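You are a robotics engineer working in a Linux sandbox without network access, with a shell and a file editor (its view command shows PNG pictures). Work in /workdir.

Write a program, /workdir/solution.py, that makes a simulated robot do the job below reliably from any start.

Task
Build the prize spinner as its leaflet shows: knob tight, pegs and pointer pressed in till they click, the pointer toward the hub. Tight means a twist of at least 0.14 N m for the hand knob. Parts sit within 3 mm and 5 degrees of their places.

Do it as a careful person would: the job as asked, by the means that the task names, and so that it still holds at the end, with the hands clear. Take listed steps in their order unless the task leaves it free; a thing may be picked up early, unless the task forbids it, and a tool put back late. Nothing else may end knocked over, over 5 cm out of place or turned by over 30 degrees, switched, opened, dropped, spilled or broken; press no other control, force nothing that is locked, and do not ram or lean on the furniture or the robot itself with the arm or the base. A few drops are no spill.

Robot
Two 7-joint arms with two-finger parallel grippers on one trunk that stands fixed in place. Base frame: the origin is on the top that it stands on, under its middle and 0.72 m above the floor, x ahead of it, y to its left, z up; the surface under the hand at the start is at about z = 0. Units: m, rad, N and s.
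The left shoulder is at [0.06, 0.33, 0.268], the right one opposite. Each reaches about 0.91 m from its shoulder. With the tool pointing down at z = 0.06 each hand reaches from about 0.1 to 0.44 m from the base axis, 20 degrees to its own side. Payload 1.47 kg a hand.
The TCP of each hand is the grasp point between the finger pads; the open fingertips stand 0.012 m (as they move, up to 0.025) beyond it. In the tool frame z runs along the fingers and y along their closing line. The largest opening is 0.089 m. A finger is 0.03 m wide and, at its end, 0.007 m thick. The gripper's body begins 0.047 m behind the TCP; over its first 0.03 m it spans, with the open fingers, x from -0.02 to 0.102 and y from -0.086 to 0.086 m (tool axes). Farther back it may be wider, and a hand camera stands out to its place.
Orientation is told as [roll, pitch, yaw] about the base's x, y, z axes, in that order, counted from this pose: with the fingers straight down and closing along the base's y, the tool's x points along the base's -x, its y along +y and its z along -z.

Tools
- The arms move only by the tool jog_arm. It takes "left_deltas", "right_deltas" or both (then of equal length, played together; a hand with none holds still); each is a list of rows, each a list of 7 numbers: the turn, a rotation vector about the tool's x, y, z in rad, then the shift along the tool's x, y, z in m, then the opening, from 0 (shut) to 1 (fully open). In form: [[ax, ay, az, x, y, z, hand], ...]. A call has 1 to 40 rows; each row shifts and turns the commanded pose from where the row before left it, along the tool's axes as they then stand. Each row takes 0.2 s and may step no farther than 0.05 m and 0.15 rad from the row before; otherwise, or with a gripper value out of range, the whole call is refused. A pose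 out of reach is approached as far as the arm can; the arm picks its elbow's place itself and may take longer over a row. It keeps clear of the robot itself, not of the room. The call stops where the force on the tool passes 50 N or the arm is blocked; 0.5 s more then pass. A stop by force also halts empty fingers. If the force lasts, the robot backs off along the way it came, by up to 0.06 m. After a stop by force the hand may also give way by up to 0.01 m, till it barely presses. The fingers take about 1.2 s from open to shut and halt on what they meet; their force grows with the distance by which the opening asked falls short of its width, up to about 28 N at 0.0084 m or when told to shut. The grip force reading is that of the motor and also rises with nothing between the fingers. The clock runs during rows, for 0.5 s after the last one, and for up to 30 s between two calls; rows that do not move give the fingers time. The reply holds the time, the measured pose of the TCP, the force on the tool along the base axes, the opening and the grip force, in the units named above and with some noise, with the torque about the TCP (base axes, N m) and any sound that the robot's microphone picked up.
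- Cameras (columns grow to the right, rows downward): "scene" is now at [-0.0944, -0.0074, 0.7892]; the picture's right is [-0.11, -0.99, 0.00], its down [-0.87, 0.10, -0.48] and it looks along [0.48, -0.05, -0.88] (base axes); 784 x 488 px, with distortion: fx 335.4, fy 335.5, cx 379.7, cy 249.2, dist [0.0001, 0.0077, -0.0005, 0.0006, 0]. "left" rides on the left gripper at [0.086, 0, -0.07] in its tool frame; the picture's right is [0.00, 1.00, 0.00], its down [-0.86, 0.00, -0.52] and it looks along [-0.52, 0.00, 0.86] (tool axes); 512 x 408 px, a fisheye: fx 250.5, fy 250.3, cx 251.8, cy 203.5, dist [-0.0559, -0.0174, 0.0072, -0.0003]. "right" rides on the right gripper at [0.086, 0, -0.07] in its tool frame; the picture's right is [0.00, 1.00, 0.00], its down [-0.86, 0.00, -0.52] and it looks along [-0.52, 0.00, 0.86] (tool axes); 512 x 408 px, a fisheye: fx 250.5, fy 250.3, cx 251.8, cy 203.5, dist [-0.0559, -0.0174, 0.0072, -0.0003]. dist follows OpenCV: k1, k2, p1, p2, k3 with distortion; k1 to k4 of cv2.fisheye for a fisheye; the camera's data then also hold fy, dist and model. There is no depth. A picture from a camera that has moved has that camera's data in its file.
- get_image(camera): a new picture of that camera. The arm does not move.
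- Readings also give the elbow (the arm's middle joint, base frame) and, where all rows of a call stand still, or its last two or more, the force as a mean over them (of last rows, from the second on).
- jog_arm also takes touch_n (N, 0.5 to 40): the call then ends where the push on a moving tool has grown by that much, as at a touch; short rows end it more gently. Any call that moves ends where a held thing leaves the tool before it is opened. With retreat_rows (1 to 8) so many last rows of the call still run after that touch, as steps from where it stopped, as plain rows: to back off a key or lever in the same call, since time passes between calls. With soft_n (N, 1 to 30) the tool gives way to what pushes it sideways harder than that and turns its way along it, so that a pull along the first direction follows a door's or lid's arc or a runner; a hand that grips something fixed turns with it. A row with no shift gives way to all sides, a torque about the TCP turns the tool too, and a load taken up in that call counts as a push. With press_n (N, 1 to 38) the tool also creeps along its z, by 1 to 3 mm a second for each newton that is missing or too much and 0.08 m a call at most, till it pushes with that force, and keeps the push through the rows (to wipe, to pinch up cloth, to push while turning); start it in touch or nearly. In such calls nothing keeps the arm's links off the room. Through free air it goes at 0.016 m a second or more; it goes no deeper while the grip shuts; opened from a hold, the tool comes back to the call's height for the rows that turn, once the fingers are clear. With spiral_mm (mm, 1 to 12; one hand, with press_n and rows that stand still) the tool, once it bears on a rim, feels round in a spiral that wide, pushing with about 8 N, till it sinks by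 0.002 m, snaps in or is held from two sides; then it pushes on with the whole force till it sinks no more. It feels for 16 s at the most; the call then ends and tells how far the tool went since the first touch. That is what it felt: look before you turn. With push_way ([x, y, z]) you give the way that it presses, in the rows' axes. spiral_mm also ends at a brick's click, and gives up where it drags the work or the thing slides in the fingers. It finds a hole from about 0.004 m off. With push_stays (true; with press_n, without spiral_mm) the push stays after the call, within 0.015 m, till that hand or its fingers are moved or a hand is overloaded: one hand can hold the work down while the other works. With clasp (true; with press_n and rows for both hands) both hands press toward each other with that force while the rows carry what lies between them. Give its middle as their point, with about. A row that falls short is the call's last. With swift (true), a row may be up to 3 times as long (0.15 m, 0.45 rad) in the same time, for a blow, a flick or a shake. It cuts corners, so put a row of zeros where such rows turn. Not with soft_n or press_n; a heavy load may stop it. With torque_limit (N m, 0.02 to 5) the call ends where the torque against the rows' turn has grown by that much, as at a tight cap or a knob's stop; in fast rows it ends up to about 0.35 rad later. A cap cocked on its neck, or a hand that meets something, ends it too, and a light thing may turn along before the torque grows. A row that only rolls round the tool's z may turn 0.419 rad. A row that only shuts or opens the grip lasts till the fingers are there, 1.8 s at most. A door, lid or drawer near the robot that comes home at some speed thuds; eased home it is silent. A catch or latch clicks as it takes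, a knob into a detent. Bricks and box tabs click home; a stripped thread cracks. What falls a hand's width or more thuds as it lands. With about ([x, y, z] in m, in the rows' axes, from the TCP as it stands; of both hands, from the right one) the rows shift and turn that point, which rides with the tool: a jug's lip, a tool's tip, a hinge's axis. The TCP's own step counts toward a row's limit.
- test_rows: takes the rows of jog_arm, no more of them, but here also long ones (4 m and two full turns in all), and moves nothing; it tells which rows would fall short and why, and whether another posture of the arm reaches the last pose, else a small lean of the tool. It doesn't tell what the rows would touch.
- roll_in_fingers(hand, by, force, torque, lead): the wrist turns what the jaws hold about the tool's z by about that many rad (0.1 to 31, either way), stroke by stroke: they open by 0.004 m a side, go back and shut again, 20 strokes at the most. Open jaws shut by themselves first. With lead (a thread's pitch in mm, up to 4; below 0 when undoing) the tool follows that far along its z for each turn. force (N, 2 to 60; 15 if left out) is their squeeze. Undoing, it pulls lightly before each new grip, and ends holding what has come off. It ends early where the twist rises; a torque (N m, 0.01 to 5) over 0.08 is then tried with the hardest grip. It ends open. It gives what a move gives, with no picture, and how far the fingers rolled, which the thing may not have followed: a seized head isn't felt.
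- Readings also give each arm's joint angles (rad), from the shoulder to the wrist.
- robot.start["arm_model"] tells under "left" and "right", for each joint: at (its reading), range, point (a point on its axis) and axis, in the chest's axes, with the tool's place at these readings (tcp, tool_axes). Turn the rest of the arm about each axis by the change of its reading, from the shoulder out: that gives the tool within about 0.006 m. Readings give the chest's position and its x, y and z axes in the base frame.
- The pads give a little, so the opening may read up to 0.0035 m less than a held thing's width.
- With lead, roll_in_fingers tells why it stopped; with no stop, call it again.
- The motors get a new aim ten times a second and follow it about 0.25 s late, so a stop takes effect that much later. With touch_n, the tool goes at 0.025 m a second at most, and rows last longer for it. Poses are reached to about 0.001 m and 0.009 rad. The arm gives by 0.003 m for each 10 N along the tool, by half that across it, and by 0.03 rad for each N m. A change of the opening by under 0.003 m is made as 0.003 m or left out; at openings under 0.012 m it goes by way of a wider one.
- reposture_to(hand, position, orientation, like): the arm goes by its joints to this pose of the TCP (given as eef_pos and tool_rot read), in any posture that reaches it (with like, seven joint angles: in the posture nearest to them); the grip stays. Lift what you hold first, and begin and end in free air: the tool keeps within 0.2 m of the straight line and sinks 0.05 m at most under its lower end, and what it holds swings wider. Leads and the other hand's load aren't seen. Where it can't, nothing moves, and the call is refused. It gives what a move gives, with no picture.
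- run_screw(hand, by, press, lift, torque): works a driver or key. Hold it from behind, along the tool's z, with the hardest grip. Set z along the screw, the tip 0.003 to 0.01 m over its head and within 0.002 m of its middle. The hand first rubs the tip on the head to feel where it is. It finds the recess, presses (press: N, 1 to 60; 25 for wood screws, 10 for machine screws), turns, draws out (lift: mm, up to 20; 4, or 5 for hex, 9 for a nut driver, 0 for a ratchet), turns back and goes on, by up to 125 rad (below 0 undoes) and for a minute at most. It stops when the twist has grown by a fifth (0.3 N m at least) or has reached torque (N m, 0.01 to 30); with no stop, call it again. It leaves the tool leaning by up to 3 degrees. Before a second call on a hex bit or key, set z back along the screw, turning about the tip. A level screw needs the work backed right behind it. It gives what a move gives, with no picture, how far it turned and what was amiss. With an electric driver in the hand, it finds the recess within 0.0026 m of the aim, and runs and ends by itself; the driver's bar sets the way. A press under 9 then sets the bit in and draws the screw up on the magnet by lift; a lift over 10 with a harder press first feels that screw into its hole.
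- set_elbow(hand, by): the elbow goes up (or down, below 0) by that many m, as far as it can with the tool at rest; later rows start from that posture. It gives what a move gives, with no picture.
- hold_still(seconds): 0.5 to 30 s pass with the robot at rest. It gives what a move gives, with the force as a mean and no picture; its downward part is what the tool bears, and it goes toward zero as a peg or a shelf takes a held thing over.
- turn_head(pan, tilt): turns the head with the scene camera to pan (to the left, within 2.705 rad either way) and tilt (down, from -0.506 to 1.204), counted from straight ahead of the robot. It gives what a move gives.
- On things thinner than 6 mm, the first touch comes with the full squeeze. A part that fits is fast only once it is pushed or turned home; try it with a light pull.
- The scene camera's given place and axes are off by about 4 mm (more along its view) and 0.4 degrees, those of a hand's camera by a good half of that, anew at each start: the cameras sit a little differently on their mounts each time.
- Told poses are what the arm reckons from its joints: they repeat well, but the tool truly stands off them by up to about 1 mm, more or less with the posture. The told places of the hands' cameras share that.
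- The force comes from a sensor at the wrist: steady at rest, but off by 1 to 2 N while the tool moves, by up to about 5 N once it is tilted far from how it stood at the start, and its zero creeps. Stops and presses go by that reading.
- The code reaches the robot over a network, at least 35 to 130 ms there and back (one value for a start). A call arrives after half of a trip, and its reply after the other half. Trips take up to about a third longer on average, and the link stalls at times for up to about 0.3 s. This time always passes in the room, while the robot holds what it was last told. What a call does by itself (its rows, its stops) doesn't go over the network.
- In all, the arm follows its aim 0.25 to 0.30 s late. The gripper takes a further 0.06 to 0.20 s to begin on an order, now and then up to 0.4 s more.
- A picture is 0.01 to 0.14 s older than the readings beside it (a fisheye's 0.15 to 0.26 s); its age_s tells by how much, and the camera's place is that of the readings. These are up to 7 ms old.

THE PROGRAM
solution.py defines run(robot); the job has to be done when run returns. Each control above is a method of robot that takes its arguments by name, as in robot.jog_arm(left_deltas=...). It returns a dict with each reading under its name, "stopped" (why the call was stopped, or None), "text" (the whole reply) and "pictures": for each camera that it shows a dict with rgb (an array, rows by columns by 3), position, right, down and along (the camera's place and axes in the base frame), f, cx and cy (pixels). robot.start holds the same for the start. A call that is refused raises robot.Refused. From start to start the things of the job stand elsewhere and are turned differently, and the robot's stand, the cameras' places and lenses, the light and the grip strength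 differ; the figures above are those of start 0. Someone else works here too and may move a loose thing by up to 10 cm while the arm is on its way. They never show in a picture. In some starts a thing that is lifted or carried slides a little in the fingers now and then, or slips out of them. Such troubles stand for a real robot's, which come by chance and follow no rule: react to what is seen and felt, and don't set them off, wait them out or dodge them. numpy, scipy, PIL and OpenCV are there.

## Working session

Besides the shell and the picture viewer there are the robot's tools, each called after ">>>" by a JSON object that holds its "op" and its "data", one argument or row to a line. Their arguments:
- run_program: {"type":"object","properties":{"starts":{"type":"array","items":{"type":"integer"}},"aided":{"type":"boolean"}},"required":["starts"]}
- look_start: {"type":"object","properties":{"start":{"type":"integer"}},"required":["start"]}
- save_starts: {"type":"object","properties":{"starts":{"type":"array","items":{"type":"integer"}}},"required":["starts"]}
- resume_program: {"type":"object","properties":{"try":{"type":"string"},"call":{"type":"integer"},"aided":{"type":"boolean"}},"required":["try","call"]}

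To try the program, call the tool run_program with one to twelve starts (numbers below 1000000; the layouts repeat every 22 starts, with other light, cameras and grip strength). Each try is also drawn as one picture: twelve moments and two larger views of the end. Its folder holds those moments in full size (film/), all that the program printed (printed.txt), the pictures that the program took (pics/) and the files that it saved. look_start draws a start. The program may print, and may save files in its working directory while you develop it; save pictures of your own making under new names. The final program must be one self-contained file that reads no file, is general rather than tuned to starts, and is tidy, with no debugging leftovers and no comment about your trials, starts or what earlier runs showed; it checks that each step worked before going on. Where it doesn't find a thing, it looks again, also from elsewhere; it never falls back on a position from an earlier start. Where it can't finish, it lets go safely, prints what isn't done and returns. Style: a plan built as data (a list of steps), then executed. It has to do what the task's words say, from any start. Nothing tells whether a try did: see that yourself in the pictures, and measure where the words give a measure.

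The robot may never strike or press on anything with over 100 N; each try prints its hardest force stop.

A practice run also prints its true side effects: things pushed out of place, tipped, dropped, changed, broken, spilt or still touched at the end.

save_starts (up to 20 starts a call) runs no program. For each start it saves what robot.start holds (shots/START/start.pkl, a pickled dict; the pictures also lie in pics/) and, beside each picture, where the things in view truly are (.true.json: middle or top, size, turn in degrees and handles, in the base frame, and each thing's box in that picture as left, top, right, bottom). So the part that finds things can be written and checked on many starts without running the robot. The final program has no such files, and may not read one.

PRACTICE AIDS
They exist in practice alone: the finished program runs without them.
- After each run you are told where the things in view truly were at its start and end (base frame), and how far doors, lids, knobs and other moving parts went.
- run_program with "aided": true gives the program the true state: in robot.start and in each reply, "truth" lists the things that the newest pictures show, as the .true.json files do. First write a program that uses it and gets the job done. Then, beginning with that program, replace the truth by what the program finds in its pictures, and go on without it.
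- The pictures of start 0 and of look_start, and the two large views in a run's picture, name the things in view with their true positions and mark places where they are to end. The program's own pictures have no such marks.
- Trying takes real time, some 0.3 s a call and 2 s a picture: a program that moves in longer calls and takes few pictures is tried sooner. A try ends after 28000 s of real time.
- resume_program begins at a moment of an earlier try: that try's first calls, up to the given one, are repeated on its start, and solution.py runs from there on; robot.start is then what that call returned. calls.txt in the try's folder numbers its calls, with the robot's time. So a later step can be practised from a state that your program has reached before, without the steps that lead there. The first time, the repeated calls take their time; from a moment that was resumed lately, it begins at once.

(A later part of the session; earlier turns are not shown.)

```bash
cd /workdir; cat src/a_geometry.py src/b_seeing.py
```

```text
"""Builds the prize spinner with two arms, guided by the hand cameras.

The steps are listed in PLAN at the end of the file.  Units: m, rad, N, s.
"""
import math
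import time
from dataclasses import dataclass, field, replace
from functools import cached_property

import cv2
import numpy as np
from scipy.ndimage import gaussian_filter1d
from scipy.spatial.transform import Rotation

MM = 0.001
X, Y, UP = np.eye(3)
TOOL_DOWN = np.diag([-1.0, 1.0, -1.0])


class Trouble(Exception):
    """A step cannot be carried on."""


# ------------------------------------------------------------------ geometry

def turn(vector):
    return Rotation.from_rotvec(vector).as_matrix()


def turn_vector(matrix):
    return Rotation.from_matrix(matrix).as_rotvec()


def unit(vector):
    return vector / (np.linalg.norm(vector, axis=-1, keepdims=True) + 1e-12)


def level(vector):
    return vector * [1, 1, 0]


def heading(angle):
    return np.array([math.cos(angle), math.sin(angle), 0.0])


def bearing(vector):
    return math.atan2(vector[1], vector[0])


def wrap(angle, period=2 * math.pi):
    return (angle + period / 2) % period - period / 2


def sunflower(number):
    """The numbered point of a pattern that fills the ground around its middle evenly."""
    return 0.25 * MM * math.sqrt(number) * heading(2.4 * number)


def swing(a, b):
    """The shortest turn from direction a to direction b."""
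    axis = np.cross(a, b)
    return turn(unit(axis) * math.atan2(np.linalg.norm(axis), np.dot(a, b)))


def downward(yaw, lean=0.0):
    """Tool axes with the fingers down; lean tips them about their closing line."""
    return turn(UP * yaw) @ turn(Y * lean) @ TOOL_DOWN


@dataclass
class Pose:
    at: np.ndarray
    axes: np.ndarray = field(default_factory=lambda: np.eye(3))

    def __matmul__(self, other):
        return Pose(self.place(other.at), self.axes @ other.axes)

    def place(self, points):
        return points @ self.axes.T + self.at

    def place_edges(self, edges):
        return np.c_[self.place(edges[:, :3]), edges[:, 3:] @ self.axes.T]

    def inverse(self):
        return Pose(-self.at @ self.axes, self.axes.T)

    def shifted(self, by):
        return Pose(self.at + by, self.axes)

    def spun(self, angle):
        """Turned about the plumb line through its origin."""
        return Pose(self.at, turn(UP * angle) @ self.axes)

    def nudged(self, change):
        """Shifted by change[:3] and turned by change[3:] along its own axes."""
        return self @ Pose(change[:3], turn(change[3:]))

    @property
    def yaw(self):
        return bearing((swing(self.axes[:, 2], UP) @ self.axes)[:, 0])

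    @property
    def tilt(self):
        return math.acos(np.clip(self.axes[2, 2], -1, 1))


def tool_yaw(tool):
    return Pose(tool.at, tool.axes @ TOOL_DOWN).yaw


# -------------------------------------------------------------------- shapes

def circle(radius, count=24, middle=(0, 0)):
    """A polygon whose sides touch the circle."""
    angles = np.arange(count) * 2 * math.pi / count
    return np.c_[np.cos(angles), np.sin(angles)] * radius / math.cos(math.pi / count) + middle


def rectangle(x0, x1, y0, y1):
    return np.array([[x0, y0], [x1, y0], [x1, y1], [x0, y1]], float)


def trace(corners, z, spacing=3.0, closed=True):
    """Points and tangents (rows of six) along a level polygon given in mm."""
    corners = np.c_[corners, np.full(len(corners), z)]
    ends = np.roll(corners, -1, 0) if closed else corners[1:]
    rows = []
    for a, b in zip(corners, ends):
        count = max(1, round(np.linalg.norm(b - a) / spacing))
        rows += [np.r_[(a + (b - a) * (i + 0.5) / count) * MM, unit(b - a)] for i in range(count)]
    return np.array(rows)


class Prism:
    """An upright convex solid; its corners (anticlockwise) and heights are in mm."""

    def __init__(self, corners, low, high, spacing=3.0, domed=False):
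        self.top, self.bottom = trace(corners, high, spacing), trace(corners, low, spacing)
        self.domed = domed
        self.corners = np.c_[corners, np.zeros(len(corners))] * MM
        self.sides = unit(np.cross(np.roll(self.corners, -1, 0) - self.corners, UP))
        self.normals = np.r_[self.sides, [UP, -UP]]
        self.limits = np.r_[(self.sides * self.corners).sum(1), high * MM, -low * MM]
        count = max(1, round((high - low) / spacing))
        self.heights = (low + (high - low) * (np.arange(count) + 0.5) / count) * MM

    def edges(self, eye):
        """Its rims, and the upright edges that bound it as seen from eye."""
        facing = ((eye - self.corners) * self.sides).sum(1) > 0
        uprights = [np.r_[corner + UP * z, UP]
                    for corner in self.corners[facing != np.roll(facing, 1)] for z in self.heights]
        top = self.top
        if self.domed:
            top = top[((eye - top[:, :3]) * np.cross(top[:, 3:], UP)).sum(1) < 0]
        return np.r_[top, self.bottom, np.reshape(uprights, (-1, 6))]

    def hides(self, points, eye, margin):
        outside = points @ self.normals.T - self.limits - margin
        rate = (eye - points) @ self.normals.T + 1e-12
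        crossing = -outside / rate
        enters = np.where(rate < 0, crossing, 0).max(1)
        leaves = np.where(rate > 0, crossing, 1).min(1)
        return np.maximum(enters, 0) < np.minimum(leaves, 1)


class Shape:
    """Solids, and marks (rims of holes, printed lines) on their upper faces."""

    def __init__(self, solids, marks=(), plain=()):
        self.solids = list(solids) + list(plain)
        self.outlined = solids
        self.marks = np.concatenate([np.zeros((0, 6)), *marks])

    @cached_property
    def rims(self):
        """Points that reach as far as its solids do."""
        return np.concatenate([rim[:, :3] for solid in self.solids for rim in (solid.top, solid.bottom)])

    def holds(self, points, margin):
        return np.any([(points @ solid.normals.T < solid.limits + margin).all(-1) for solid in self.solids], axis=0)

    def hides(self, points, eye, margin):
        hidden = np.zeros(len(points), bool)
        for solid in self.solids:
            hidden |= solid.hides(points, eye, margin)
        return hidden

    def edges(self, eye):
        """Points and tangents of the edges that show from eye, in its own axes."""
        edges = np.concatenate([self.marks] + [solid.edges(eye) for solid in self.outlined])
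        return edges[~self.hides(edges[:, :3], eye, -0.15 * MM)]


def finger_shape(width):
    half = width / MM / 2
    sections = ((half + 0.8, half + 9, -20, 25), (half + 0.8, half + 14, -20, 8), (half + 1, half + 38, -60, -17))
    return Shape([Prism(rectangle(-15, 15, *sorted((side * inner, side * outer))), low, high, 5)
                  for side in (-1, 1) for inner, outer, low, high in sections])


def hand_points(width):
    """Points all over the hand's underside, in the tool's axes."""
    body = [[x, y, -47] for x in range(-20, 103, 10) for y in range(-85, 86, 10) if x <= 20 or abs(y) <= 35]
    return np.concatenate([solid.top[:, :3] for solid in finger_shape(width).solids] + [np.array(body) * MM])


# -------------------------------------------------------------------- seeing

def told_pose(picture):
    u, _, vt = np.linalg.svd(np.array([picture["right"], picture["down"], picture["along"]]).T)
    return Pose(np.array(picture["position"], float), u @ vt)


class View:
    """One picture of a hand's fisheye camera."""

    LAST_ROW = 335
    WIDEST_ANGLE = 0.98

    def __init__(self, picture, tool, mount):
        self.image = picture["rgb"].astype(np.float32)
        self.focal = np.array([picture["f"], picture["fy"]])
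        self.centre = np.array([picture["cx"], picture["cy"]])
        self.distortion = np.r_[picture["dist"][:4][::-1], 1]
        self.told = told_pose(picture)
        self.camera = self.told.nudged(mount)
        self.tool = tool
        self.blinds = []        # shapes and poses of what is in the way

    @cached_property
    def board_colour(self):
        """The colour of the tan board, which is picked out against the hand's white body."""
        white = np.median(self.image[-28:-8, 200:310].reshape(-1, 3), axis=0) + 1
        pixels = self.image[:self.LAST_ROW:4, ::4].reshape(-1, 3) + 1
        red, green, blue = np.log(pixels / white).T
        tan = pixels[(abs(red - green - 0.13) < 0.13) & (abs(blue - green + 0.33) < 0.17) & (green > -0.7)]
        if len(tan) < 50:
            return white * [1.42, 1.25, 0.93]
        return np.median(tan[tan[:, 1] >= np.percentile(tan[:, 1], 40)], axis=0)

    def project(self, points, camera=None):
        camera = camera or self.camera
        local = (points - camera.at) @ camera.axes
        across = np.hypot(local[..., 0], local[..., 1]) + 1e-12
        angle = np.arctan2(across, local[..., 2])
        spread = angle * np.polyval(self.distortion, np.minimum(angle, 1.3) ** 2) / across
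        return local[..., :2] * spread[..., None] * self.focal + self.centre

    def between(self, a, b):
        """The angle that lies between two points."""
        return np.linalg.norm(unit(a - self.camera.at) - unit(b - self.camera.at))

    def frames(self, points):
        pixels = self.project(points)
        ahead = unit(points - self.camera.at) @ self.camera.axes[:, 2]
        return ((ahead > math.cos(self.WIDEST_ANGLE)) & (pixels > 5).all(-1)
                & (pixels < [self.image.shape[1] - 6, self.LAST_ROW]).all(-1))

    def shows(self, points, blinds=()):
        shown = self.frames(points)
        for shape, pose in [*self.blinds, *blinds]:
            back = pose.inverse()
            shown &= ~shape.hides(back.place(points), back.place(self.camera.at), 0.8 * MM)
        return shown

    def sample(self, pixels):
        pixels = pixels.astype(np.float32)
        return cv2.remap(self.image, pixels[..., 0], pixels[..., 1], cv2.INTER_CUBIC)

    def match(self, shape, pose, reach, blinds=()):
        """Pairs the shape's visible edges with picture edges up to reach pixels away."""
        edges = shape.edges(pose.inverse().place(self.camera.at))
        edges = edges[self.shows(pose.place(edges[:, :3]), blinds)]
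        if not len(edges):
            return Matches(self, np.zeros((0, 3)), *np.zeros((2, 0, 2)), np.zeros(0))
        pixels = self.project(pose.place(edges[:, :3]))
        along = unit(self.project(pose.place(edges[:, :3] + 0.1 * MM * edges[:, 3:])) - pixels)
        across = along[:, ::-1] * [1, -1]
        steps = np.arange(-reach - 2, reach + 2.01, 0.25)
        line = pixels[:, None] + steps[:, None] * across[:, None]
        profile = sum(self.sample(line + side * along[:, None]) for side in (-0.8, 0, 0.8)) / 3
        slope = 4 * np.linalg.norm(gaussian_filter1d(profile, 2.5, axis=1, order=1), axis=2)
        before, peak, after = slope[:, :-2], slope[:, 1:-1], slope[:, 2:]
        steps = steps[1:-1]
        is_peak = (peak >= before) & (peak > after) & (abs(steps) <= reach)
        merit = is_peak * peak * np.exp(-0.5 * (steps / (0.7 * reach)) ** 2)
        best = np.arange(len(edges)), merit.argmax(1)
        bend = np.minimum(before[best] - 2 * peak[best] + after[best], -1e-6)
        offset = steps[best[1]] + 0.25 * np.clip(0.5 * (before[best] - after[best]) / bend, -1, 1)
        contrast = is_peak[best] * peak[best] / (4 + 0.06 * profile.mean((1, 2)))
        return Matches(self, edges[:, :3], pixels + offset[:, None] * across, across, np.clip(contrast, 0, 1) ** 2)


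@dataclass
class Matches:
    view: View
    points: np.ndarray
    pixels: np.ndarray
    across: np.ndarray
    weights: np.ndarray

    def misses(self, pose, camera=None):
        return ((self.view.project(pose.place(self.points), camera) - self.pixels) * self.across).sum(1)


@dataclass
class Sighting:
    pose: Pose
    support: float      # share of the visible edges that the picture confirms
    count: int          # number of visible edge points


def clearest(sightings):
    return max(sightings, key=lambda sighting: sighting.support)


def solve(misses, weights, change, spread, scale):
    """Improves change by robust least squares; its parts are expected to lie within spread."""
    spread = np.asarray(spread, float)
    free = np.flatnonzero(spread)
    change = change.copy()
    for _ in range(3):
        now = misses(change)
        slopes = np.array([misses(change + 1e-6 * np.eye(len(spread))[i]) - now for i in free]).T / 1e-6
        trust = weights / (scale ** 2 + now ** 2)
        normal = slopes.T @ (slopes * trust[:, None]) + np.diag(spread[free] ** -2)
        change[free] -= np.linalg.solve(normal, slopes.T @ (trust * now) + change[free] / spread[free] ** 2)
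    return change


def fit(views, shape, guess, spread, reach=5, blinds=()):
    """Moves the shape from guess until its edges lie on those in the views."""
    def misses(change):
        return np.concatenate([matches.misses(guess.nudged(change)) for matches in found])

    change = np.zeros(6)
    for limit in [r for r in (12, 8, 5, 3, 2) if r <= reach] + [1.5, 1.5]:
        found = [view.match(shape, guess.nudged(change), limit, blinds) for view in views]
        weights = np.concatenate([matches.weights for matches in found])
        if len(weights) < 6:
            return Sighting(guess, 0.0, len(weights))
        change = solve(misses, weights, change, spread, limit / 4)
    support = np.mean((abs(misses(change)) < 0.9) * np.sqrt(weights))
    return Sighting(guess.nudged(change), float(support), len(weights))


def crossing(views, points):
    """Where the lines from the views' cameras through the points come closest together."""
    rays = [unit(point - view.camera.at) for view, point in zip(views, points)]
    across = [1.002 * np.eye(3) - np.outer(ray, ray) for ray in rays]
    return np.linalg.solve(sum(across), sum(matrix @ point for matrix, point in zip(across, points)))


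def finger_middle(view, width):
    """Where along the tool's y the middle between the fingertips shows, or None if they are unclear."""
    places = []
    for side in (-1, 1):
        edge = np.array([[0.015, side * (width / 2 + 0.0073), z, *UP] for z in np.linspace(0.017, 0.023, 8)])
        sighting = fit([view], Shape([], [edge]), view.tool, [0, 2 * MM, 0, 0, 0, 0], 3)
        if sighting.support < 0.8:
            return None
        places.append((view.tool.inverse() @ sighting.pose).at[1])
    return np.mean(places) if abs(places[0] - places[1]) < 2.5 * MM else None


def calibrate(views, shape, guess):
    """Finds how the camera really sits on its mount, from views of one thing that lies still."""
    def misses(change):
        return np.concatenate([m.misses(guess.nudged(change[:6]), m.view.told.nudged(change[6:])) for m in found])

    found = [view.match(shape, fit([view], shape, guess, FREE, 8).pose, 1.5) for view in views]
    weights = np.concatenate([matches.weights for matches in found])
    change = np.zeros(12)
    for scale in (3, 1, 0.5, 0.4):
        change = solve(misses, weights, change, FREE + [1 * MM] * 3 + [0.002] * 3, scale)
    return change[6:], guess.nudged(change[:6]), float(np.median(abs(misses(change))))
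```

```bash
cd /workdir; cat src/c_kit.py
```

```text
# ------------------------------------------------------------------- the kit

# Heights that things stand at.  RACK is the bottom of the rack's holes.
TABLE, BOARD, RACK, RAILS, RACK_TOP, DECK = 0.0, 0.012, 0.014, 0.020, 0.022, 0.036
FLOORS = (BOARD, RACK_TOP, TABLE)

SLIDE = [5 * MM, 5 * MM, 0, 0, 0, 0]
SLIDE_AND_TURN = [5 * MM, 5 * MM, 0, 0, 0, 0.1]
ON_BOARD = [5 * MM, 5 * MM, 1 * MM, 0.003, 0.003, 0.1]
FREE = [10 * MM] * 3 + [0.05] * 3
ANYHOW = [8 * MM] * 3 + [0.15] * 3
SNUG = [0.7 * MM] * 3 + [0.05] * 3


@dataclass(eq=False)
class Part:
    """A piece of the kit.  Its origin lies on its axis, at its lower end."""
    name: str
    shape: Shape
    face: Prism             # the solid whose top face is searched for
    swatches: tuple         # (points, colour range) pairs that tell it from other things
    rests: tuple            # heights at which it may stand, the usual one first
    clarity: float          # the least support for a sighting
    height: float
    width: float = 0.0      # between the pads
    grip_height: float = 0.0    # of the fingertips over its lower end
    bored: bool = False
    turns: tuple = (0.0,)   # the turns that are searched
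    cell: float = 1 * MM        # the step of the search
    tilts: tuple = ()       # those that are searched, if it has toppled

    @property
    def eye(self):
        """The middle of the face that is searched for."""
        return UP * self.face.top[0, 2]

    @property
    def middle(self):
        return UP * self.height / 2

    @property
    def small(self):
        return self.cell <= MM

    @property
    def round(self):
        return len(self.turns) == 1 and self.small

    @property
    def fallen(self):
        return bool(self.tilts)

    @property
    def flat(self):
        return self.height < self.width / 2

    def resting(self, point, axes):
        """Its pose with these axes on the floor at point, which the place for the fingers lies over."""
        return Pose(point - level(axes[:, 2]) * self.grip_height - UP * (self.shape.rims @ axes[2]).min(), axes)

    def attitudes(self, ways, tilts):
        """Its axes when it is tilted these ways by these angles, and rolled about itself."""
        return [turn(UP * way) @ turn(Y * tilt) @ turn(UP * roll)
                for tilt in tilts for way in (ways if 0 < tilt < 3 else ways[:1]) for roll in self.turns[::4]]


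def swatch(corners, z, brightness, red, blue):
    """A colour relative to the board: ranges of brightness, log red/green and log blue/green."""
    return trace(corners, z, 100)[:, :3], np.array([brightness, red, blue])


def ring(name, radius, height, grip_height, rests, *colour):
    body = Prism(circle(radius), 0, height)
    shape = Shape([body], [trace(circle(4.1, 12), height)])
    face = swatch(circle(0.7 * radius, 12), height, *colour)
    return Part(name, shape, body, (face,), rests, 0.65, height * MM, 2 * radius * MM, grip_height * MM, bored=True)


SECTOR = math.pi / 4
HOLES = np.array([0.080 * heading((k + 0.5) * SECTOR) + 0.009 * UP for k in range(8)])
SOCKET = np.array([0.113, 0.0, 0.0])


def make_wheel():
    disc, hub = Prism(circle(95, 72), 0, 9, 8), Prism(circle(17.8), 9, 26.6)
    marks = [trace(circle(4.25, 12), 26.6)]
    for hole in HOLES[:, :2] / MM:
        marks.append(trace(circle(3.5, 10, hole), 9))
        marks += [trace(np.outer(span, unit(hole)), 9, 4, False) for span in ((42, 74), (86, 92))]
    teal, red = ((0.4, 1.2), (-1.5, -0.45), (0.1, 0.7)), ((0.35, 1.2), (0.35, 1.3), (-0.1, 0.6))
    spots = np.array([heading(a)[:2] * r for a in (-0.25, 0.25, math.pi - 0.25, math.pi + 0.25) for r in (62, 88)])
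    swatches = tuple((np.c_[points, np.full(len(points), 9)] * MM, np.array(colour))
                     for points, colour in ((spots, teal), (spots[:, ::-1], red)))
    return Part("wheel", Shape([hub], marks, [disc]), disc, swatches, (BOARD,), 0.65, 0.0266, 0.035, 0.012, cell=2.5 * MM)


def make_plinth():
    slab = Prism(rectangle(-90, 140, -90, 90), -22, 0, 8)
    shape = Shape([slab, Prism(circle(3.85, 12), 0, 54.8)], [trace(rectangle(107.7, 118.3, -5.3, 5.3), 0, 1.5)])
    wood = swatch(circle(70, 12, (25, 0)), 0, (0.25, 0.8), (-0.15, 0.3), (0.05, 0.45))
    return Part("plinth", shape, slab, (wood,), (DECK,), 0.62, 0.062, turns=np.radians(np.arange(-88, 90, 2)), cell=2.5 * MM)


def make_pointer():
    corners = np.array([[-24.6, 0], [-4.2, -10.9], [11.8, -7.9], [11.8, 7.9], [-4.2, 10.9]])
    head = Prism(corners, 52.5, 64, 2)
    shape = Shape([head, Prism(rectangle(-7.8, 7.8, -7.8, 7.8), 12.5, 52.5), Prism(rectangle(-5, 5, -5, 5), 0, 12.5, 2)])
    red = swatch(0.5 * corners, 64, (0.25, 1.1), (0.45, 1.8), (0, 0.6))
    return Part("pointer", shape, head, (red,), (RACK, *FLOORS), 0.6, 0.064, 0.022, 0.0465, turns=np.radians(np.arange(-180, 180, 10)))


def make_peg():
    body = Prism(circle(5.8), 8, 27.4, 1.5, domed=True)
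    wood = swatch(circle(2.5, 6), 28.5, (0.12, 0.95), (-0.2, 0.5), (-0.3, 0.45))
    return Part("peg", Shape([body, Prism(circle(3.1, 16), 0, 8, 1.5)]), body, (wood,), (RACK, *FLOORS), 0.88, 0.0274, 0.0116, 0.013, cell=0.7 * MM)


def make_knob():
    body = Prism(circle(15.2), 10.6, 20.5)
    grey = [swatch(circle(r, 12), 20.5, (0.1, 0.75), (-0.35, 0.05), (0.15, 0.55)) for r in (2, 10)]
    return Part("knob", Shape([body], plain=[Prism(circle(8.5), 0, 10.6)]), body, tuple(grey), FLOORS, 0.6, 0.0205, 0.031, 0.009)


def toppled(part, shape, waist, core, colour, tilts):
    """The part as it looks when it has fallen over.

    It is gripped at the height waist along its axis; core are points within it that show its colour from any side.
    """
    return replace(part, name="toppled " + part.name, shape=shape, swatches=((core, np.array(colour)),),
                   rests=(BOARD,), clarity=0.5, grip_height=waist * MM, bored=False, tilts=tuple(np.radians(tilts)))


def toppled_ring(part, *colour):
    height = part.height / MM
    shape = Shape(part.shape.solids, [trace(circle(4.1, 12), z) for z in (0, height)])
    core = np.concatenate([trace(circle(0.35 * part.width / MM, 8), share * height)[:, :3] for share in (0.15, 0.85)])
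    return toppled(part, shape, height / 2, core, colour, (30, 60, 90))


PLINTH, WHEEL, POINTER, PEG, KNOB = make_plinth(), make_wheel(), make_pointer(), make_peg(), make_knob()
COLLAR = ring("collar", 14.9, 14, 5, FLOORS, (1.0, 2.4), (-0.35, 0), (0.15, 0.55))
BEARING = ring("bearing", 11.6, 9, 2, FLOORS, (0.55, 2.2), (-0.35, 0), (0.15, 0.55))
WASHER = ring("washer", 12.7, 4, 0, (RAILS, BOARD, TABLE), (0.25, 1.7), (-0.35, 0.35), (-1.5, 0.1))
TOPPLED = {
    COLLAR: toppled_ring(COLLAR, (0.6, 2.4), (-0.35, 0.05), (0.1, 0.55)),
    BEARING: toppled_ring(BEARING, (0.3, 2.2), (-0.35, 0.05), (0.1, 0.55)),
    WASHER: toppled_ring(WASHER, (0.1, 1.7), (-0.2, 0.45), (-2.5, -0.2)),
    KNOB: toppled(KNOB, Shape([Prism(circle(15.2), 10.6, 21), Prism(circle(8.5), 0, 10.6)], [trace(circle(3, 12), 0)]),
                  15, trace(circle(13, 12), 16)[:, :3], ((0.03, 0.75), (-0.35, 0.15), (0.05, 0.65)), (55, 90, 180)),
    PEG: toppled(PEG, Shape([Prism(circle(5.8, 16), 8, 29.8, 1.5), Prism(circle(3.1, 12), 0, 8, 1.5)]),
                 19, np.outer(range(12, 28, 2), UP * MM), ((0.08, 0.55), (-0.1, 0.5), (-0.1, 0.45)), (90, 180)),
    POINTER: toppled(POINTER, POINTER.shape, 52.5, np.outer(range(5, 62, 6), UP * MM),
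                     ((0.15, 1.2), (0.45, 2.2), (-0.1, 0.7)), (68, 88)),
}
RACK_HOLES = np.array([[x, -195 - 58 * row, 0] for x in (-121, -61) for row in range(4)]) * MM
RACK_SHAPE = Shape([Prism(circle(40), -20, 6.5)])
FURNITURE = Shape([Prism(rectangle(*sides), -40, top, 1000) for *sides, top in (     # about the middle of the board
    (-500, 500, -700, 700, -12),    # table
    (-160, 160, -400, 400, 0),      # board
    (-139, -39, -390, -176, 10),    # peg rack
    (10, 50, -230, -190, 14),       # pointer's stand
    (10, 40, -379, -357, 8))])      # washer's rails


# ------------------------------------------------------------------- finding

def colours(view, points):
    """Brightness, log red/green and log blue/green at the points, relative to the board."""
    rgb = (view.sample(view.project(points)[None])[0].clip(0) + 2) / view.board_colour
    return np.c_[rgb.mean(1), np.log(rgb[:, [0, 2]] / rgb[:, [1]])]


def within(seen, limits):
    return ((seen >= limits[:, 0]) & (seen <= limits[:, 1])).all(1)


def has_colours(view, part, pose, blinds=()):
    for points, limits in part.swatches:
        points = pose.place(points)
        points = points[view.shows(points, blinds)]
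        if len(points) < 2:
            return False
        seen = colours(view, points)
        if np.mean(within(seen, limits)) < (0.4 if part.fallen else 0.7):
            return False
    if part.bored:
        bore = colours(view, pose.place(trace(circle(1.5, 4), part.face.top[0, 2] / MM)[:, :3]))
        return bore[:, 0].min() < 0.55 * np.percentile(seen[:, 0], 20) or np.median(bore[:, 2]) > seen[:, 2].max() + 0.3
    return True


def plan_grid(middle, cell, half):
    offsets = np.arange(-half, half + 1) * cell
    return middle + np.dstack([*np.meshgrid(offsets, offsets), np.zeros([len(offsets)] * 2)])


def outline_places(view, outlines, cell, middle, reach, count):
    """Where, on middle's level and within reach of it, the picture's edges best follow one of the outlines.

    Gives pairs of an outline's number and a place.
    """
    margin = math.ceil(max(abs(outline[:, :2]).max() for outline in outlines) / cell) + 1
    grid = plan_grid(middle, cell, math.ceil(reach / cell) + margin)
    plan = cv2.GaussianBlur(view.sample(view.project(grid)), (0, 0), 0.8)
    slope = cv2.Sobel(plan, cv2.CV_32F, 1, 0, scale=1 / 8) + 1j * cv2.Sobel(plan, cv2.CV_32F, 0, 1, scale=1 / 8)
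    floor = (2 + 0.02 * plan.mean(2)) ** 2
    grain = view.frames(grid) * (slope ** 2).sum(2) / ((abs(slope) ** 2).sum(2) + floor)
    grain = np.dstack([grain.real, grain.imag]).astype(np.float32)
    scores = []
    for outline in outlines:
        across = -(outline[:, 3] + 1j * outline[:, 4]) ** 2
        stencil = np.zeros((2 * margin + 1, 2 * margin + 1, 2), np.float32)
        columns, rows = (np.round(outline[:, :2] / cell).astype(int) + margin).T
        np.add.at(stencil, (rows, columns), np.c_[across.real, across.imag] / len(outline))
        scores.append(cv2.matchTemplate(grain, stencil, cv2.TM_CCORR))
    best, which = np.max(scores, axis=0), np.argmax(scores, axis=0)
    rows, columns = np.nonzero((best == cv2.dilate(best, np.ones((7, 7)))) & (best > 0.15))
    return [(which[rows[i], columns[i]], grid[rows[i] + margin, columns[i] + margin])
            for i in np.argsort(-best[rows, columns])[:count]]


def standing_guesses(view, part, middle, reach):
    """Poses on the floor around middle at which the part's top face seems to show."""
    turns = [Pose(-part.eye).spun(angle) for angle in part.turns]
    outlines = [pose.place_edges(part.face.top) for pose in turns]
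    return [turns[number].shifted(place) for number, place in
            outline_places(view, outlines, part.cell, middle + part.eye, reach, 80 if part.small else 4)]


def cast_outline(shape, pose, eye):
    """The shape's edges as they show from eye against the level z = 0."""
    edges = pose.place_edges(shape.edges(pose.inverse().place(eye)))
    here, onward = (eye + (points - eye) * eye[2] / (eye[2] - points[:, 2:])
                    for points in (edges[:, :3], edges[:, :3] + 0.1 * MM * edges[:, 3:]))
    return np.c_[here, unit(onward - here)]


def toppled_guesses(view, part, middle, reach, possible):
    """Poses on the floor around middle at which the toppled part's outline seems to show, where its colour does."""
    spots = plan_grid(middle, 3 * MM, math.ceil(reach / (3 * MM))).reshape(-1, 3)
    spots = spots[view.shows(spots + UP * 8 * MM)]
    spots = spots[within(colours(view, spots + UP * 8 * MM), part.swatches[0][1])] if len(spots) else spots
    poses = [part.resting(np.zeros(3), axes) for axes in part.attitudes(np.radians(np.arange(0, 360, 15)), part.tilts)]
    poses = [pose.shifted(-level(pose.place(part.middle))) for pose in poses]
    tiles = np.round((spots - middle) / 0.06)
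    for tile in np.unique(tiles, axis=0):
        patch = spots[(tiles == tile).all(1)]
        if len(patch) >= 4 and any(map(possible, patch)):
            centre = (patch.min(0) + patch.max(0)) / 2
            outlines = [cast_outline(part.shape, pose, view.camera.at - centre) for pose in poses]
            span = np.ptp(patch, axis=0).max() / 2 + 0.015
            for number, place in outline_places(view, outlines, part.cell, centre, span, 8):
                if possible(place):
                    yield poses[number].shifted(place)


def is_racked(part, pose):
    """Whether the part stands in a hole of its rack."""
    return part.rests[0] == RACK and abs(pose.at[2] - RACK) < MM


def settle_wheel(view, guess, spread, blinds=()):
    """Fits the wheel in the turn, nearest to that of guess, at which its colours come right."""
    best = clearest(fit([view], WHEEL.shape, guess.nudged(np.r_[0, 0, 0, UP * angle]), spread, 5, blinds)
                    for angle in np.radians([0, -15, 15, -7, 7, 22]))
    for sectors in (0, 1, -1, 2):
        pose = best.pose.nudged(np.r_[0, 0, 0, UP * sectors * SECTOR])
        if has_colours(view, WHEEL, pose, blinds):
            return Sighting(pose, best.support, best.count)
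    return Sighting(guess, 0.0, 0)


def stands_out(view, part, pose):
    """How clearly the part's colour differs from that of its surroundings, taken evenly over all its sides."""
    eye = pose.inverse().place(view.camera.at)
    edges = part.shape.edges(eye)
    aside = 2.5 * MM * unit(np.cross(edges[:, 3:], edges[:, :3] - eye))
    around, aside = np.r_[edges[:, :3] + aside, edges[:, :3] - aside], np.r_[aside, -aside] @ pose.axes.T
    outside = ~part.shape.hides(around + 0.05 * unit(around - eye), eye, 1.5 * MM)
    around, aside = pose.place(around[outside]), aside[outside]
    seen, body = colours(view, around), np.median(colours(view, pose.place(part.swatches[0][0])), axis=0)
    contrast = abs(np.log(seen[:, 0] / body[0])) + 2 * abs(seen[:, 1:] - body[1:]).sum(1)
    contrast = np.minimum(1, contrast / max(0.25, 0.5 * np.median(contrast))) * (0.5 + 0.5 * view.shows(around))
    sides = np.round(np.arctan2(aside[:, 1], aside[:, 0]) / SECTOR) % 8
    return np.mean([contrast[sides == side].mean() for side in np.unique(sides)])


def grounded(views, part, pose, solids):
    """The nearest pose at which the part rests on one of the solids: in the line of sight of one view, else plumb."""
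    way = unit(pose.place(part.middle) - views[0].camera.at) if len(views) == 1 else -UP
    steps = np.arange(-50, 51, 2) * MM
    points = pose.place(part.shape.rims) + steps[:, None, None] * way
    sunk = np.any([shape.holds(place.inverse().place(points), -2 * MM).any(1) for shape, place in solids], axis=0)
    return pose.shifted(way * min(steps[:-1][sunk[1:] & ~sunk[:-1]] - MM, key=abs, default=0.0))


def settle_toppled(views, part, guess, solids):
    """Fits a toppled part that lies on or against the solids."""
    pose = fit(views, part.shape, guess, ANYHOW, 5, solids).pose
    sighting = fit(views, part.shape, grounded(views, part, pose, solids), SNUG, 2, solids)
    sighting.support *= np.mean([stands_out(view, part, sighting.pose) for view in views]) ** 2
    return sighting


def measure_toppled(views, part, poses, solids):
    """The pose of a toppled part that agrees with two views, given its pose in each; None if there is none."""
    middle = crossing(views, [pose.place(part.middle) for pose in poses])
    ways = [bearing(side * pose.axes[:, 2]) for pose in poses for side in (1, -1)]
    tilts = (0.0, *part.tilts) if part.height < part.width else part.tilts
    best = clearest(settle_toppled(views, part, Pose(middle - axes @ part.middle, axes), solids)
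                    for axes in part.attitudes(ways, tilts))
    print("   measured", best.pose.place(part.middle) / MM, "tilt %.0f way %.0f sup %.2f" % (math.degrees(best.pose.tilt), math.degrees(bearing(best.pose.axes[:, 2])), best.support))  #dbg
    if best.support < 0.6:
        return None
    if not part.round:
        return best.pose
    axes, = part.attitudes([bearing(best.pose.axes[:, 2])], [min(tilts, key=lambda tilt: abs(tilt - best.pose.tilt))])
    return Pose(best.pose.place(part.middle) - axes @ part.middle, axes)


def find(view, part, middle, reach, blinds, rests, possible=np.any):
    """The poses of all such parts that rest within reach of middle, the clearest first."""
    clarity = part.clarity - (0.05 if part.fallen else 0.15) * (reach < 0.03)
    spread = SLIDE if part.round else SLIDE_AND_TURN if part.small else ON_BOARD

    def merit(sighting):
        return sighting.support + 0.12 * (abs(sighting.pose.at[2] - part.rests[0]) < MM and not part.fallen)

    def apart(*sightings):
        return view.between(*(sighting.pose.place(part.middle if part.fallen else part.eye) for sighting in sightings)) > 0.05

    found = []
    for floor in (level(middle) + UP * rest for rest in rests):
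        if part.fallen:
            guesses = [grounded([view], part, pose, blinds) for pose in toppled_guesses(view, part, floor, reach, possible)]
            found += [settle_toppled([view], part, pose, blinds) for pose in guesses if has_colours(view, part, pose, blinds)]
            continue
        for pose in standing_guesses(view, part, floor, reach):
            if part is WHEEL:
                found.append(settle_wheel(view, pose, spread, blinds))
            elif possible(pose.at) and has_colours(view, part, pose, blinds):
                rack = [(RACK_SHAPE, pose)] if is_racked(part, pose) else []
                found += [fit([view], part.shape, pose, spread, pixels, [*blinds, *rack]) for pixels in (3, 5)]
    distinct = []
    for sighting in sorted(found, key=merit, reverse=True):
        if (sighting.support > clarity and sighting.count >= 15 and has_colours(view, part, sighting.pose, blinds)
                and all(apart(sighting, other) for other in distinct)):
            distinct.append(sighting)
    if distinct: print("    found", part.name, [(*np.round(s.pose.at / MM, 1).tolist(), round(float(s.support), 2), *[round(math.degrees(s.pose.tilt))] * part.fallen) for s in distinct])  #dbg
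    return [sighting.pose for sighting in distinct]
```

```bash
cd /workdir; cat src/d_hands.py src/f_plan.py
```

```text
# --------------------------------------------------------------------- hands

FULL_WIDTH = 0.0888
FINGER_WIDTH = 0.03
FINGERTIP = 0.0247      # how far the fingertips stand beyond the TCP
CLEAR_HEIGHT = 0.135    # all that stands on the board is lower than this
LOOSE_HEIGHT = 0.09     # and all loose parts are lower than this
SIDEWAYS_GIVE = 0.3     # a loaded arm yields outward by this share of what it yields upward


@dataclass
class Load:
    part: Part
    hold: Pose          # the part in the tool's axes
    home: Pose          # where the part stood


class Hand:
    """One arm.  It keeps track of the pose that was commanded, as rows build on that."""

    def __init__(self, robot, side):
        self.robot, self.side = robot, side
        self.sign = 1 if side == "left" else -1
        self.shoulder = np.array([0.06, 0.33 * self.sign, 0.268])
        self.mount = np.zeros(6)
        self.camera_places = []     # the tool in the camera's axes, as told with each picture
        self.middles = []           # where the camera saw the middle between the fingers
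        self.load = None
        self.lost_at = None         # where its load slipped out
        self.clicked = False
        self.read(robot.start)
        self.tare()
        self.opening = self.width
        self.aim = self.tool

    def read(self, reply):
        side = self.side
        rotation = Rotation.from_euler("xyz", reply[side + "_tool_rot"]).as_matrix()
        self.tool = Pose(np.array(reply[side + "_eef_pos"]), rotation @ TOOL_DOWN)
        self.force = np.array(reply[side + "_ft_force"])
        self.torque = np.array(reply[side + "_wrist_torque"])
        self.width = reply[side + "_width"]
        self.squeeze = reply[side + "_grip_force"]
        self.joints = reply[side + "_joint angles"]
        self.stopped = reply["stopped"]
        self.clicked |= any(line.startswith("heard:") and ("snap" in line or "click" in line)
                            for line in reply["text"].splitlines())

    def tare(self):
        """From now on pressure, drag and clicked tell what is new."""
        self.idle, self.clicked = self.force, False

    @property
    def pressure(self):
        """How hard the hand pushes down."""
        return self.force[2] - self.idle[2]

    @property
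    def drag(self):
        """How hard it is pushed sideways."""
        return np.linalg.norm(level(self.force - self.idle))

    @property
    def carried(self):
        """Where the held part is."""
        return self.tool @ self.load.hold

    def holding_at(self, pose):
        """The tool's pose that puts the held part at pose."""
        return pose @ self.load.hold.inverse()

    def shown_load(self, view):
        """The held part, if any, as something in the view's way."""
        return [(self.load.part.shape, view.tool @ self.load.hold)] if self.load else []

    def outward(self, point):
        return bearing(point - self.shoulder)

    def twist(self, pose, near=math.pi):
        """How far the wrist is wound at this pose; it reaches from about 0.3 to 5.9."""
        return near + wrap(tool_yaw(pose) - self.outward(pose.at) - near)

    def path(self, goal, step):
        """Poses on a straight line to goal, turning the way that the wrist can go."""
        start = self.aim
        twist_from = self.twist(start, math.pi + self.sign * self.joints[6])
        small = np.linalg.norm(turn_vector(start.axes.T @ goal.axes)) < 0.2
        twist_to = self.twist(goal, twist_from if small else math.pi)
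        lean_from, lean_to = (turn_vector(swing(-UP, pose.axes[:, 2])) for pose in (start, goal))
        count = max(1, math.ceil(np.linalg.norm(goal.at - start.at) / step))
        while True:
            poses = []
            for share in np.linspace(0, 1, count + 1):
                at = start.at + share * (goal.at - start.at)
                yaw = self.outward(at) + twist_from + share * (twist_to - twist_from)
                poses.append(Pose(at, turn(lean_from + share * (lean_to - lean_from)) @ downward(yaw)))
            if all(np.linalg.norm(turn_vector(a.axes.T @ b.axes)) < 0.145 for a, b in zip(poses, poses[1:])):
                return poses[1:]
            count += 1

    def jog(self, poses, **options):
        """Runs through the poses, one a row."""
        rows, before = [], self.aim
        for pose in poses:
            step = before.inverse() @ pose
            rows.append([*map(float, np.r_[turn_vector(step.axes), step.at]), min(1.0, self.opening / FULL_WIDTH)])
            before = pose
        for first in range(0, len(rows), 40):
            self.read(self.robot.jog_arm(**{self.side + "_deltas": rows[first:first + 40]}, **options))
            if self.stopped:
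                break
        self.aim = self.tool if self.stopped or "press_n" in options else poses[-1]
        if self.load and self.opening == 0 and self.width < self.load.part.width / 2:
            part, self.load, self.lost_at = self.load.part, None, self.tool.at
            raise Trouble(f"the {part.name} slipped out of the fingers")

    def move(self, goal, step=0.04):
        """Goes to goal through free air and makes sure that it got there."""
        for _ in range(3):
            self.jog(self.path(goal, step))
            if self.stopped:
                raise Trouble(f"the {self.side} arm was stopped: {self.stopped}")
            error = self.tool.at - goal.at
            error_turn = turn_vector(self.tool.axes @ goal.axes.T)
            if np.linalg.norm(error) < 1.8 * MM and np.linalg.norm(error_turn) < 0.015:
                self.aim = Pose(goal.at + 0.25 * error, turn(0.25 * error_turn) @ goal.axes)
                return
            print("   resync", self.side, error / MM, error_turn)  #dbg
            self.aim = self.tool
            if np.linalg.norm(error) > 5 * MM:
                self.ease()
                break
        raise Trouble(f"the {self.side} hand cannot reach {np.round(goal.at, 3)}")

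    def feel_to(self, goal, newtons):
        """Goes slowly toward goal; tells whether it got there without meeting that force."""
        self.jog(self.path(goal, 0.004), touch_n=newtons)
        return not self.stopped

    def rise(self):
        """Goes straight up until the fingers and their load clear everything."""
        lowest = min(self.aim.at[2] - FINGERTIP, self.carried.at[2] if self.load else math.inf)
        if lowest < CLEAR_HEIGHT - 0.005:
            self.move(self.aim.shifted(UP * (CLEAR_HEIGHT - lowest)), 0.025)

    def is_over(self, goal):
        turned = np.linalg.norm(turn_vector(self.aim.axes.T @ goal.axes))
        return turned < 0.3 and np.linalg.norm(level(goal.at - self.aim.at)) < 0.012

    def travel(self, goal, opening=None):
        """Goes up, across and down to goal."""
        across = not self.is_over(goal)
        if across:
            self.rise()
        self.opening = self.opening if opening is None else opening
        height = CLEAR_HEIGHT + max(FINGERTIP, self.tool.at[2] - self.carried.at[2] if self.load else 0)
        if across and goal.at[2] < height - 0.005:
            self.move(Pose(level(goal.at) + UP * height, goal.axes))
        self.move(goal, 0.03)

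    def alight(self, goal, opening):
        """Travels to goal, feeling its way down where loose parts may stand; tells whether it met nothing."""
        height = max(goal.at[2], LOOSE_HEIGHT + FINGERTIP)
        if self.aim.at[2] > height or not self.is_over(goal):
            self.travel(Pose(level(goal.at) + UP * height, goal.axes), opening)
        self.opening = opening
        if not self.feel_to(goal, 6):
            self.ease(0.01)
            return False
        self.move(goal)
        return True

    def tap_in(self, mouth, depth):
        """Finds the close fit that the held part enters at mouth by light taps around it; tells whether it is in."""
        self.move(self.holding_at(mouth.shifted(UP * 2 * MM)), 0.01)
        self.tare()
        middle = self.aim.shifted(0.5 * level(mouth.at - self.carried.at))
        sink, taps, lift = 3 * MM, 0, []
        while taps < 36:
            spot = middle.shifted(sunflower(taps) - UP * sink)
            self.jog([spot.shifted(UP * height * MM) for height in lift] + [spot])
            print("     tap", taps, np.round((self.carried.at - mouth.at) / MM, 1), round(self.pressure, 1))  #dbg
            if self.pressure > 1.5:
                sink, taps, lift = sink - MM * (self.pressure > 5), taps + 1, [4, 4, 2]
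            elif mouth.at[2] - self.carried.at[2] < depth:
                sink, lift = sink + 1.2 * MM, []
            else:
                return True
        self.ease(5 * MM)
        return False

    def push(self, anchor, line, step):
        """Presses down step by step, keeping the tool's point anchor on the plumb line through line.

        Yields that point's height after each step.
        """
        stiff = 0.0
        while True:
            before = self.tool.place(anchor)
            astray = level(line - before)
            astray[abs(astray) < 0.5 * MM] = 0
            give = SIDEWAYS_GIVE * stiff * step * heading(self.outward(line))
            self.jog([self.aim.shifted(0.6 * astray - give - UP * step)])
            if self.stopped:
                raise Trouble(f"the {self.side} arm was stopped: {self.stopped}")
            height = self.tool.place(anchor)[2]
            stiff = np.clip(1 - (before[2] - height) / step, 0, 1) * (self.pressure > 1.5)
            print("     push z %.2f F %.1f side %s f %s" % (height / MM, self.pressure, np.round((self.tool.place(anchor) - line)[:2] / MM, 2), self.force[:2]))  #dbg
            yield height

    def wring(self):
        """Twists the held part to and fro about its upright axis, which eases a tight fit."""
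        axis = Pose(self.carried.at)
        arm = axis.inverse() @ self.aim
        self.jog([axis.spun(angle) @ arm for angle in (0.08, 0.14, 0.04, -0.08, -0.14, -0.04, 0)])
        print("     push z %.2f F %.1f side [0 0] f [0 0]" % (self.carried.at[2] / MM, self.pressure))  #dbg

    def tug(self, height):
        """Lifts the held part by up to height, but stops if it is held fast; tells whether it is."""
        self.ease()
        start = self.aim
        for share in np.linspace(0, 1, round(height / (1.4 * MM)) + 1)[1:]:
            self.jog([start.shifted(UP * height * share)])
            print("     tug %.1f %.1f" % ((self.tool.at[2] - start.at[2]) / MM, self.pressure))  #dbg
            if self.pressure < -2:
                self.jog(self.path(start, 3 * MM))
                return True
        return False

    def ease(self, up=0.0):
        """Takes the load off the arm by asking for the pose that it has."""
        self.jog([self.tool.shifted(UP * up * share) for share in ((0.2, 0.5, 1) if up else (0,))])

    def grip(self, opening):
        self.opening = opening
        self.jog([self.aim])

    def release(self, margin=0.012):
        part, self.load = self.load.part, None
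        self.grip(max(part.width, self.width) + margin)

    def roll(self, **options):
        self.read(self.robot.roll_in_fingers(hand=self.side, **options))
        self.aim, self.opening = self.tool, self.width

    def look(self):
        """A picture at rest.  The camera's pose is told more finely than the tool's, so the view goes by that."""
        time.sleep(0.45)
        picture = self.robot.get_image(camera=self.side)["pictures"][self.side]
        camera = told_pose(picture)
        self.camera_places.append(camera.inverse() @ self.tool)
        tool = Pose(np.mean([place.at for place in self.camera_places], axis=0),
                    Rotation.from_matrix([place.axes for place in self.camera_places]).mean().as_matrix())
        view = View(picture, camera @ tool, self.mount)
        middle = finger_middle(view, self.width) if self.load else None
        if middle is not None:
            self.middles.append(middle)
        view.blinds.append((finger_shape(self.width), view.tool))
        return view


# ------------------------------------------------------------------ the plan

@dataclass
class Step:
    name: str
    side: str
    skill: object
    details: tuple = ()
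    attempts: int = 8


PLAN = [
    Step("set up the left camera", "left", Workshop.prepare_left),
    Step("find the plinth", "left", Workshop.find_plinth),
    Step("put the collar on the axle", "left", Workshop.thread, (COLLAR,)),
    Step("put the bearing on the axle", "left", Workshop.thread, (BEARING,)),
    Step("put the wheel on the axle", "left", Workshop.thread, (WHEEL,)),
    Step("set up the right camera", "right", Workshop.prepare_right),
    Step("put the washer on the axle", "right", Workshop.thread, (WASHER,)),
    Step("screw the knob tight", "right", Workshop.screw_on, (KNOB,)),
    *[step for number in range(1, len(HOLES) + 1) for step in (
        Step(f"press in peg {number}", "right", Workshop.fit_peg, (PEG, number)),
        Step(f"turn the wheel on after peg {number}", "right", Workshop.turn_wheel))],
    Step("check the pegs", "right", Workshop.check_pegs),
    Step("press in the pointer", "right", Workshop.fit_pointer, (POINTER,)),
    Step("have the spinner back in its place", "right", Workshop.slide_back),
    Step("look the spinner over", "right", Workshop.inspect),
    Step("clear the hand away", "right", Workshop.park),
]


def attempt(name, skill, shop, hand, *details):
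    """Runs a skill; tells whether it worked."""
    try:
        skill(shop, hand, *details)
    except (Trouble, hand.robot.Refused) as trouble:
        print(f"{name}: {trouble}")
        return False
    return True


def carry_out(step, shop):
    hand = shop.hands[step.side]
    for number in range(step.attempts):
        if attempt(step.name, step.skill, shop, hand, *step.details):
            return True
        if number % 3 == 2:
            attempt("put back for a new grip", Workshop.put_back, shop, hand)
        attempt("look again", Workshop.recover, shop, hand)
    attempt("let go", Workshop.put_back, shop, hand)
    return False


def run(robot):
    robot = Spy(robot)  #dbg
    shop = Workshop(robot)
    first = load_state(shop)  #dbg
    for number, step in enumerate(PLAN):
        if number < first: continue  #dbg
        dump_state(shop, number, robot)  #dbg
        if number >= STOP: return  #dbg
        print("== %s (call %d, look %d, t %.0f)" % (step.name, robot.calls, robot.n, robot.last["t"]))  #dbg
        if not carry_out(step, shop):
            print("Not done: " + "; ".join(left.name for left in PLAN[number:]))
            return
    print("The spinner is built.")
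```

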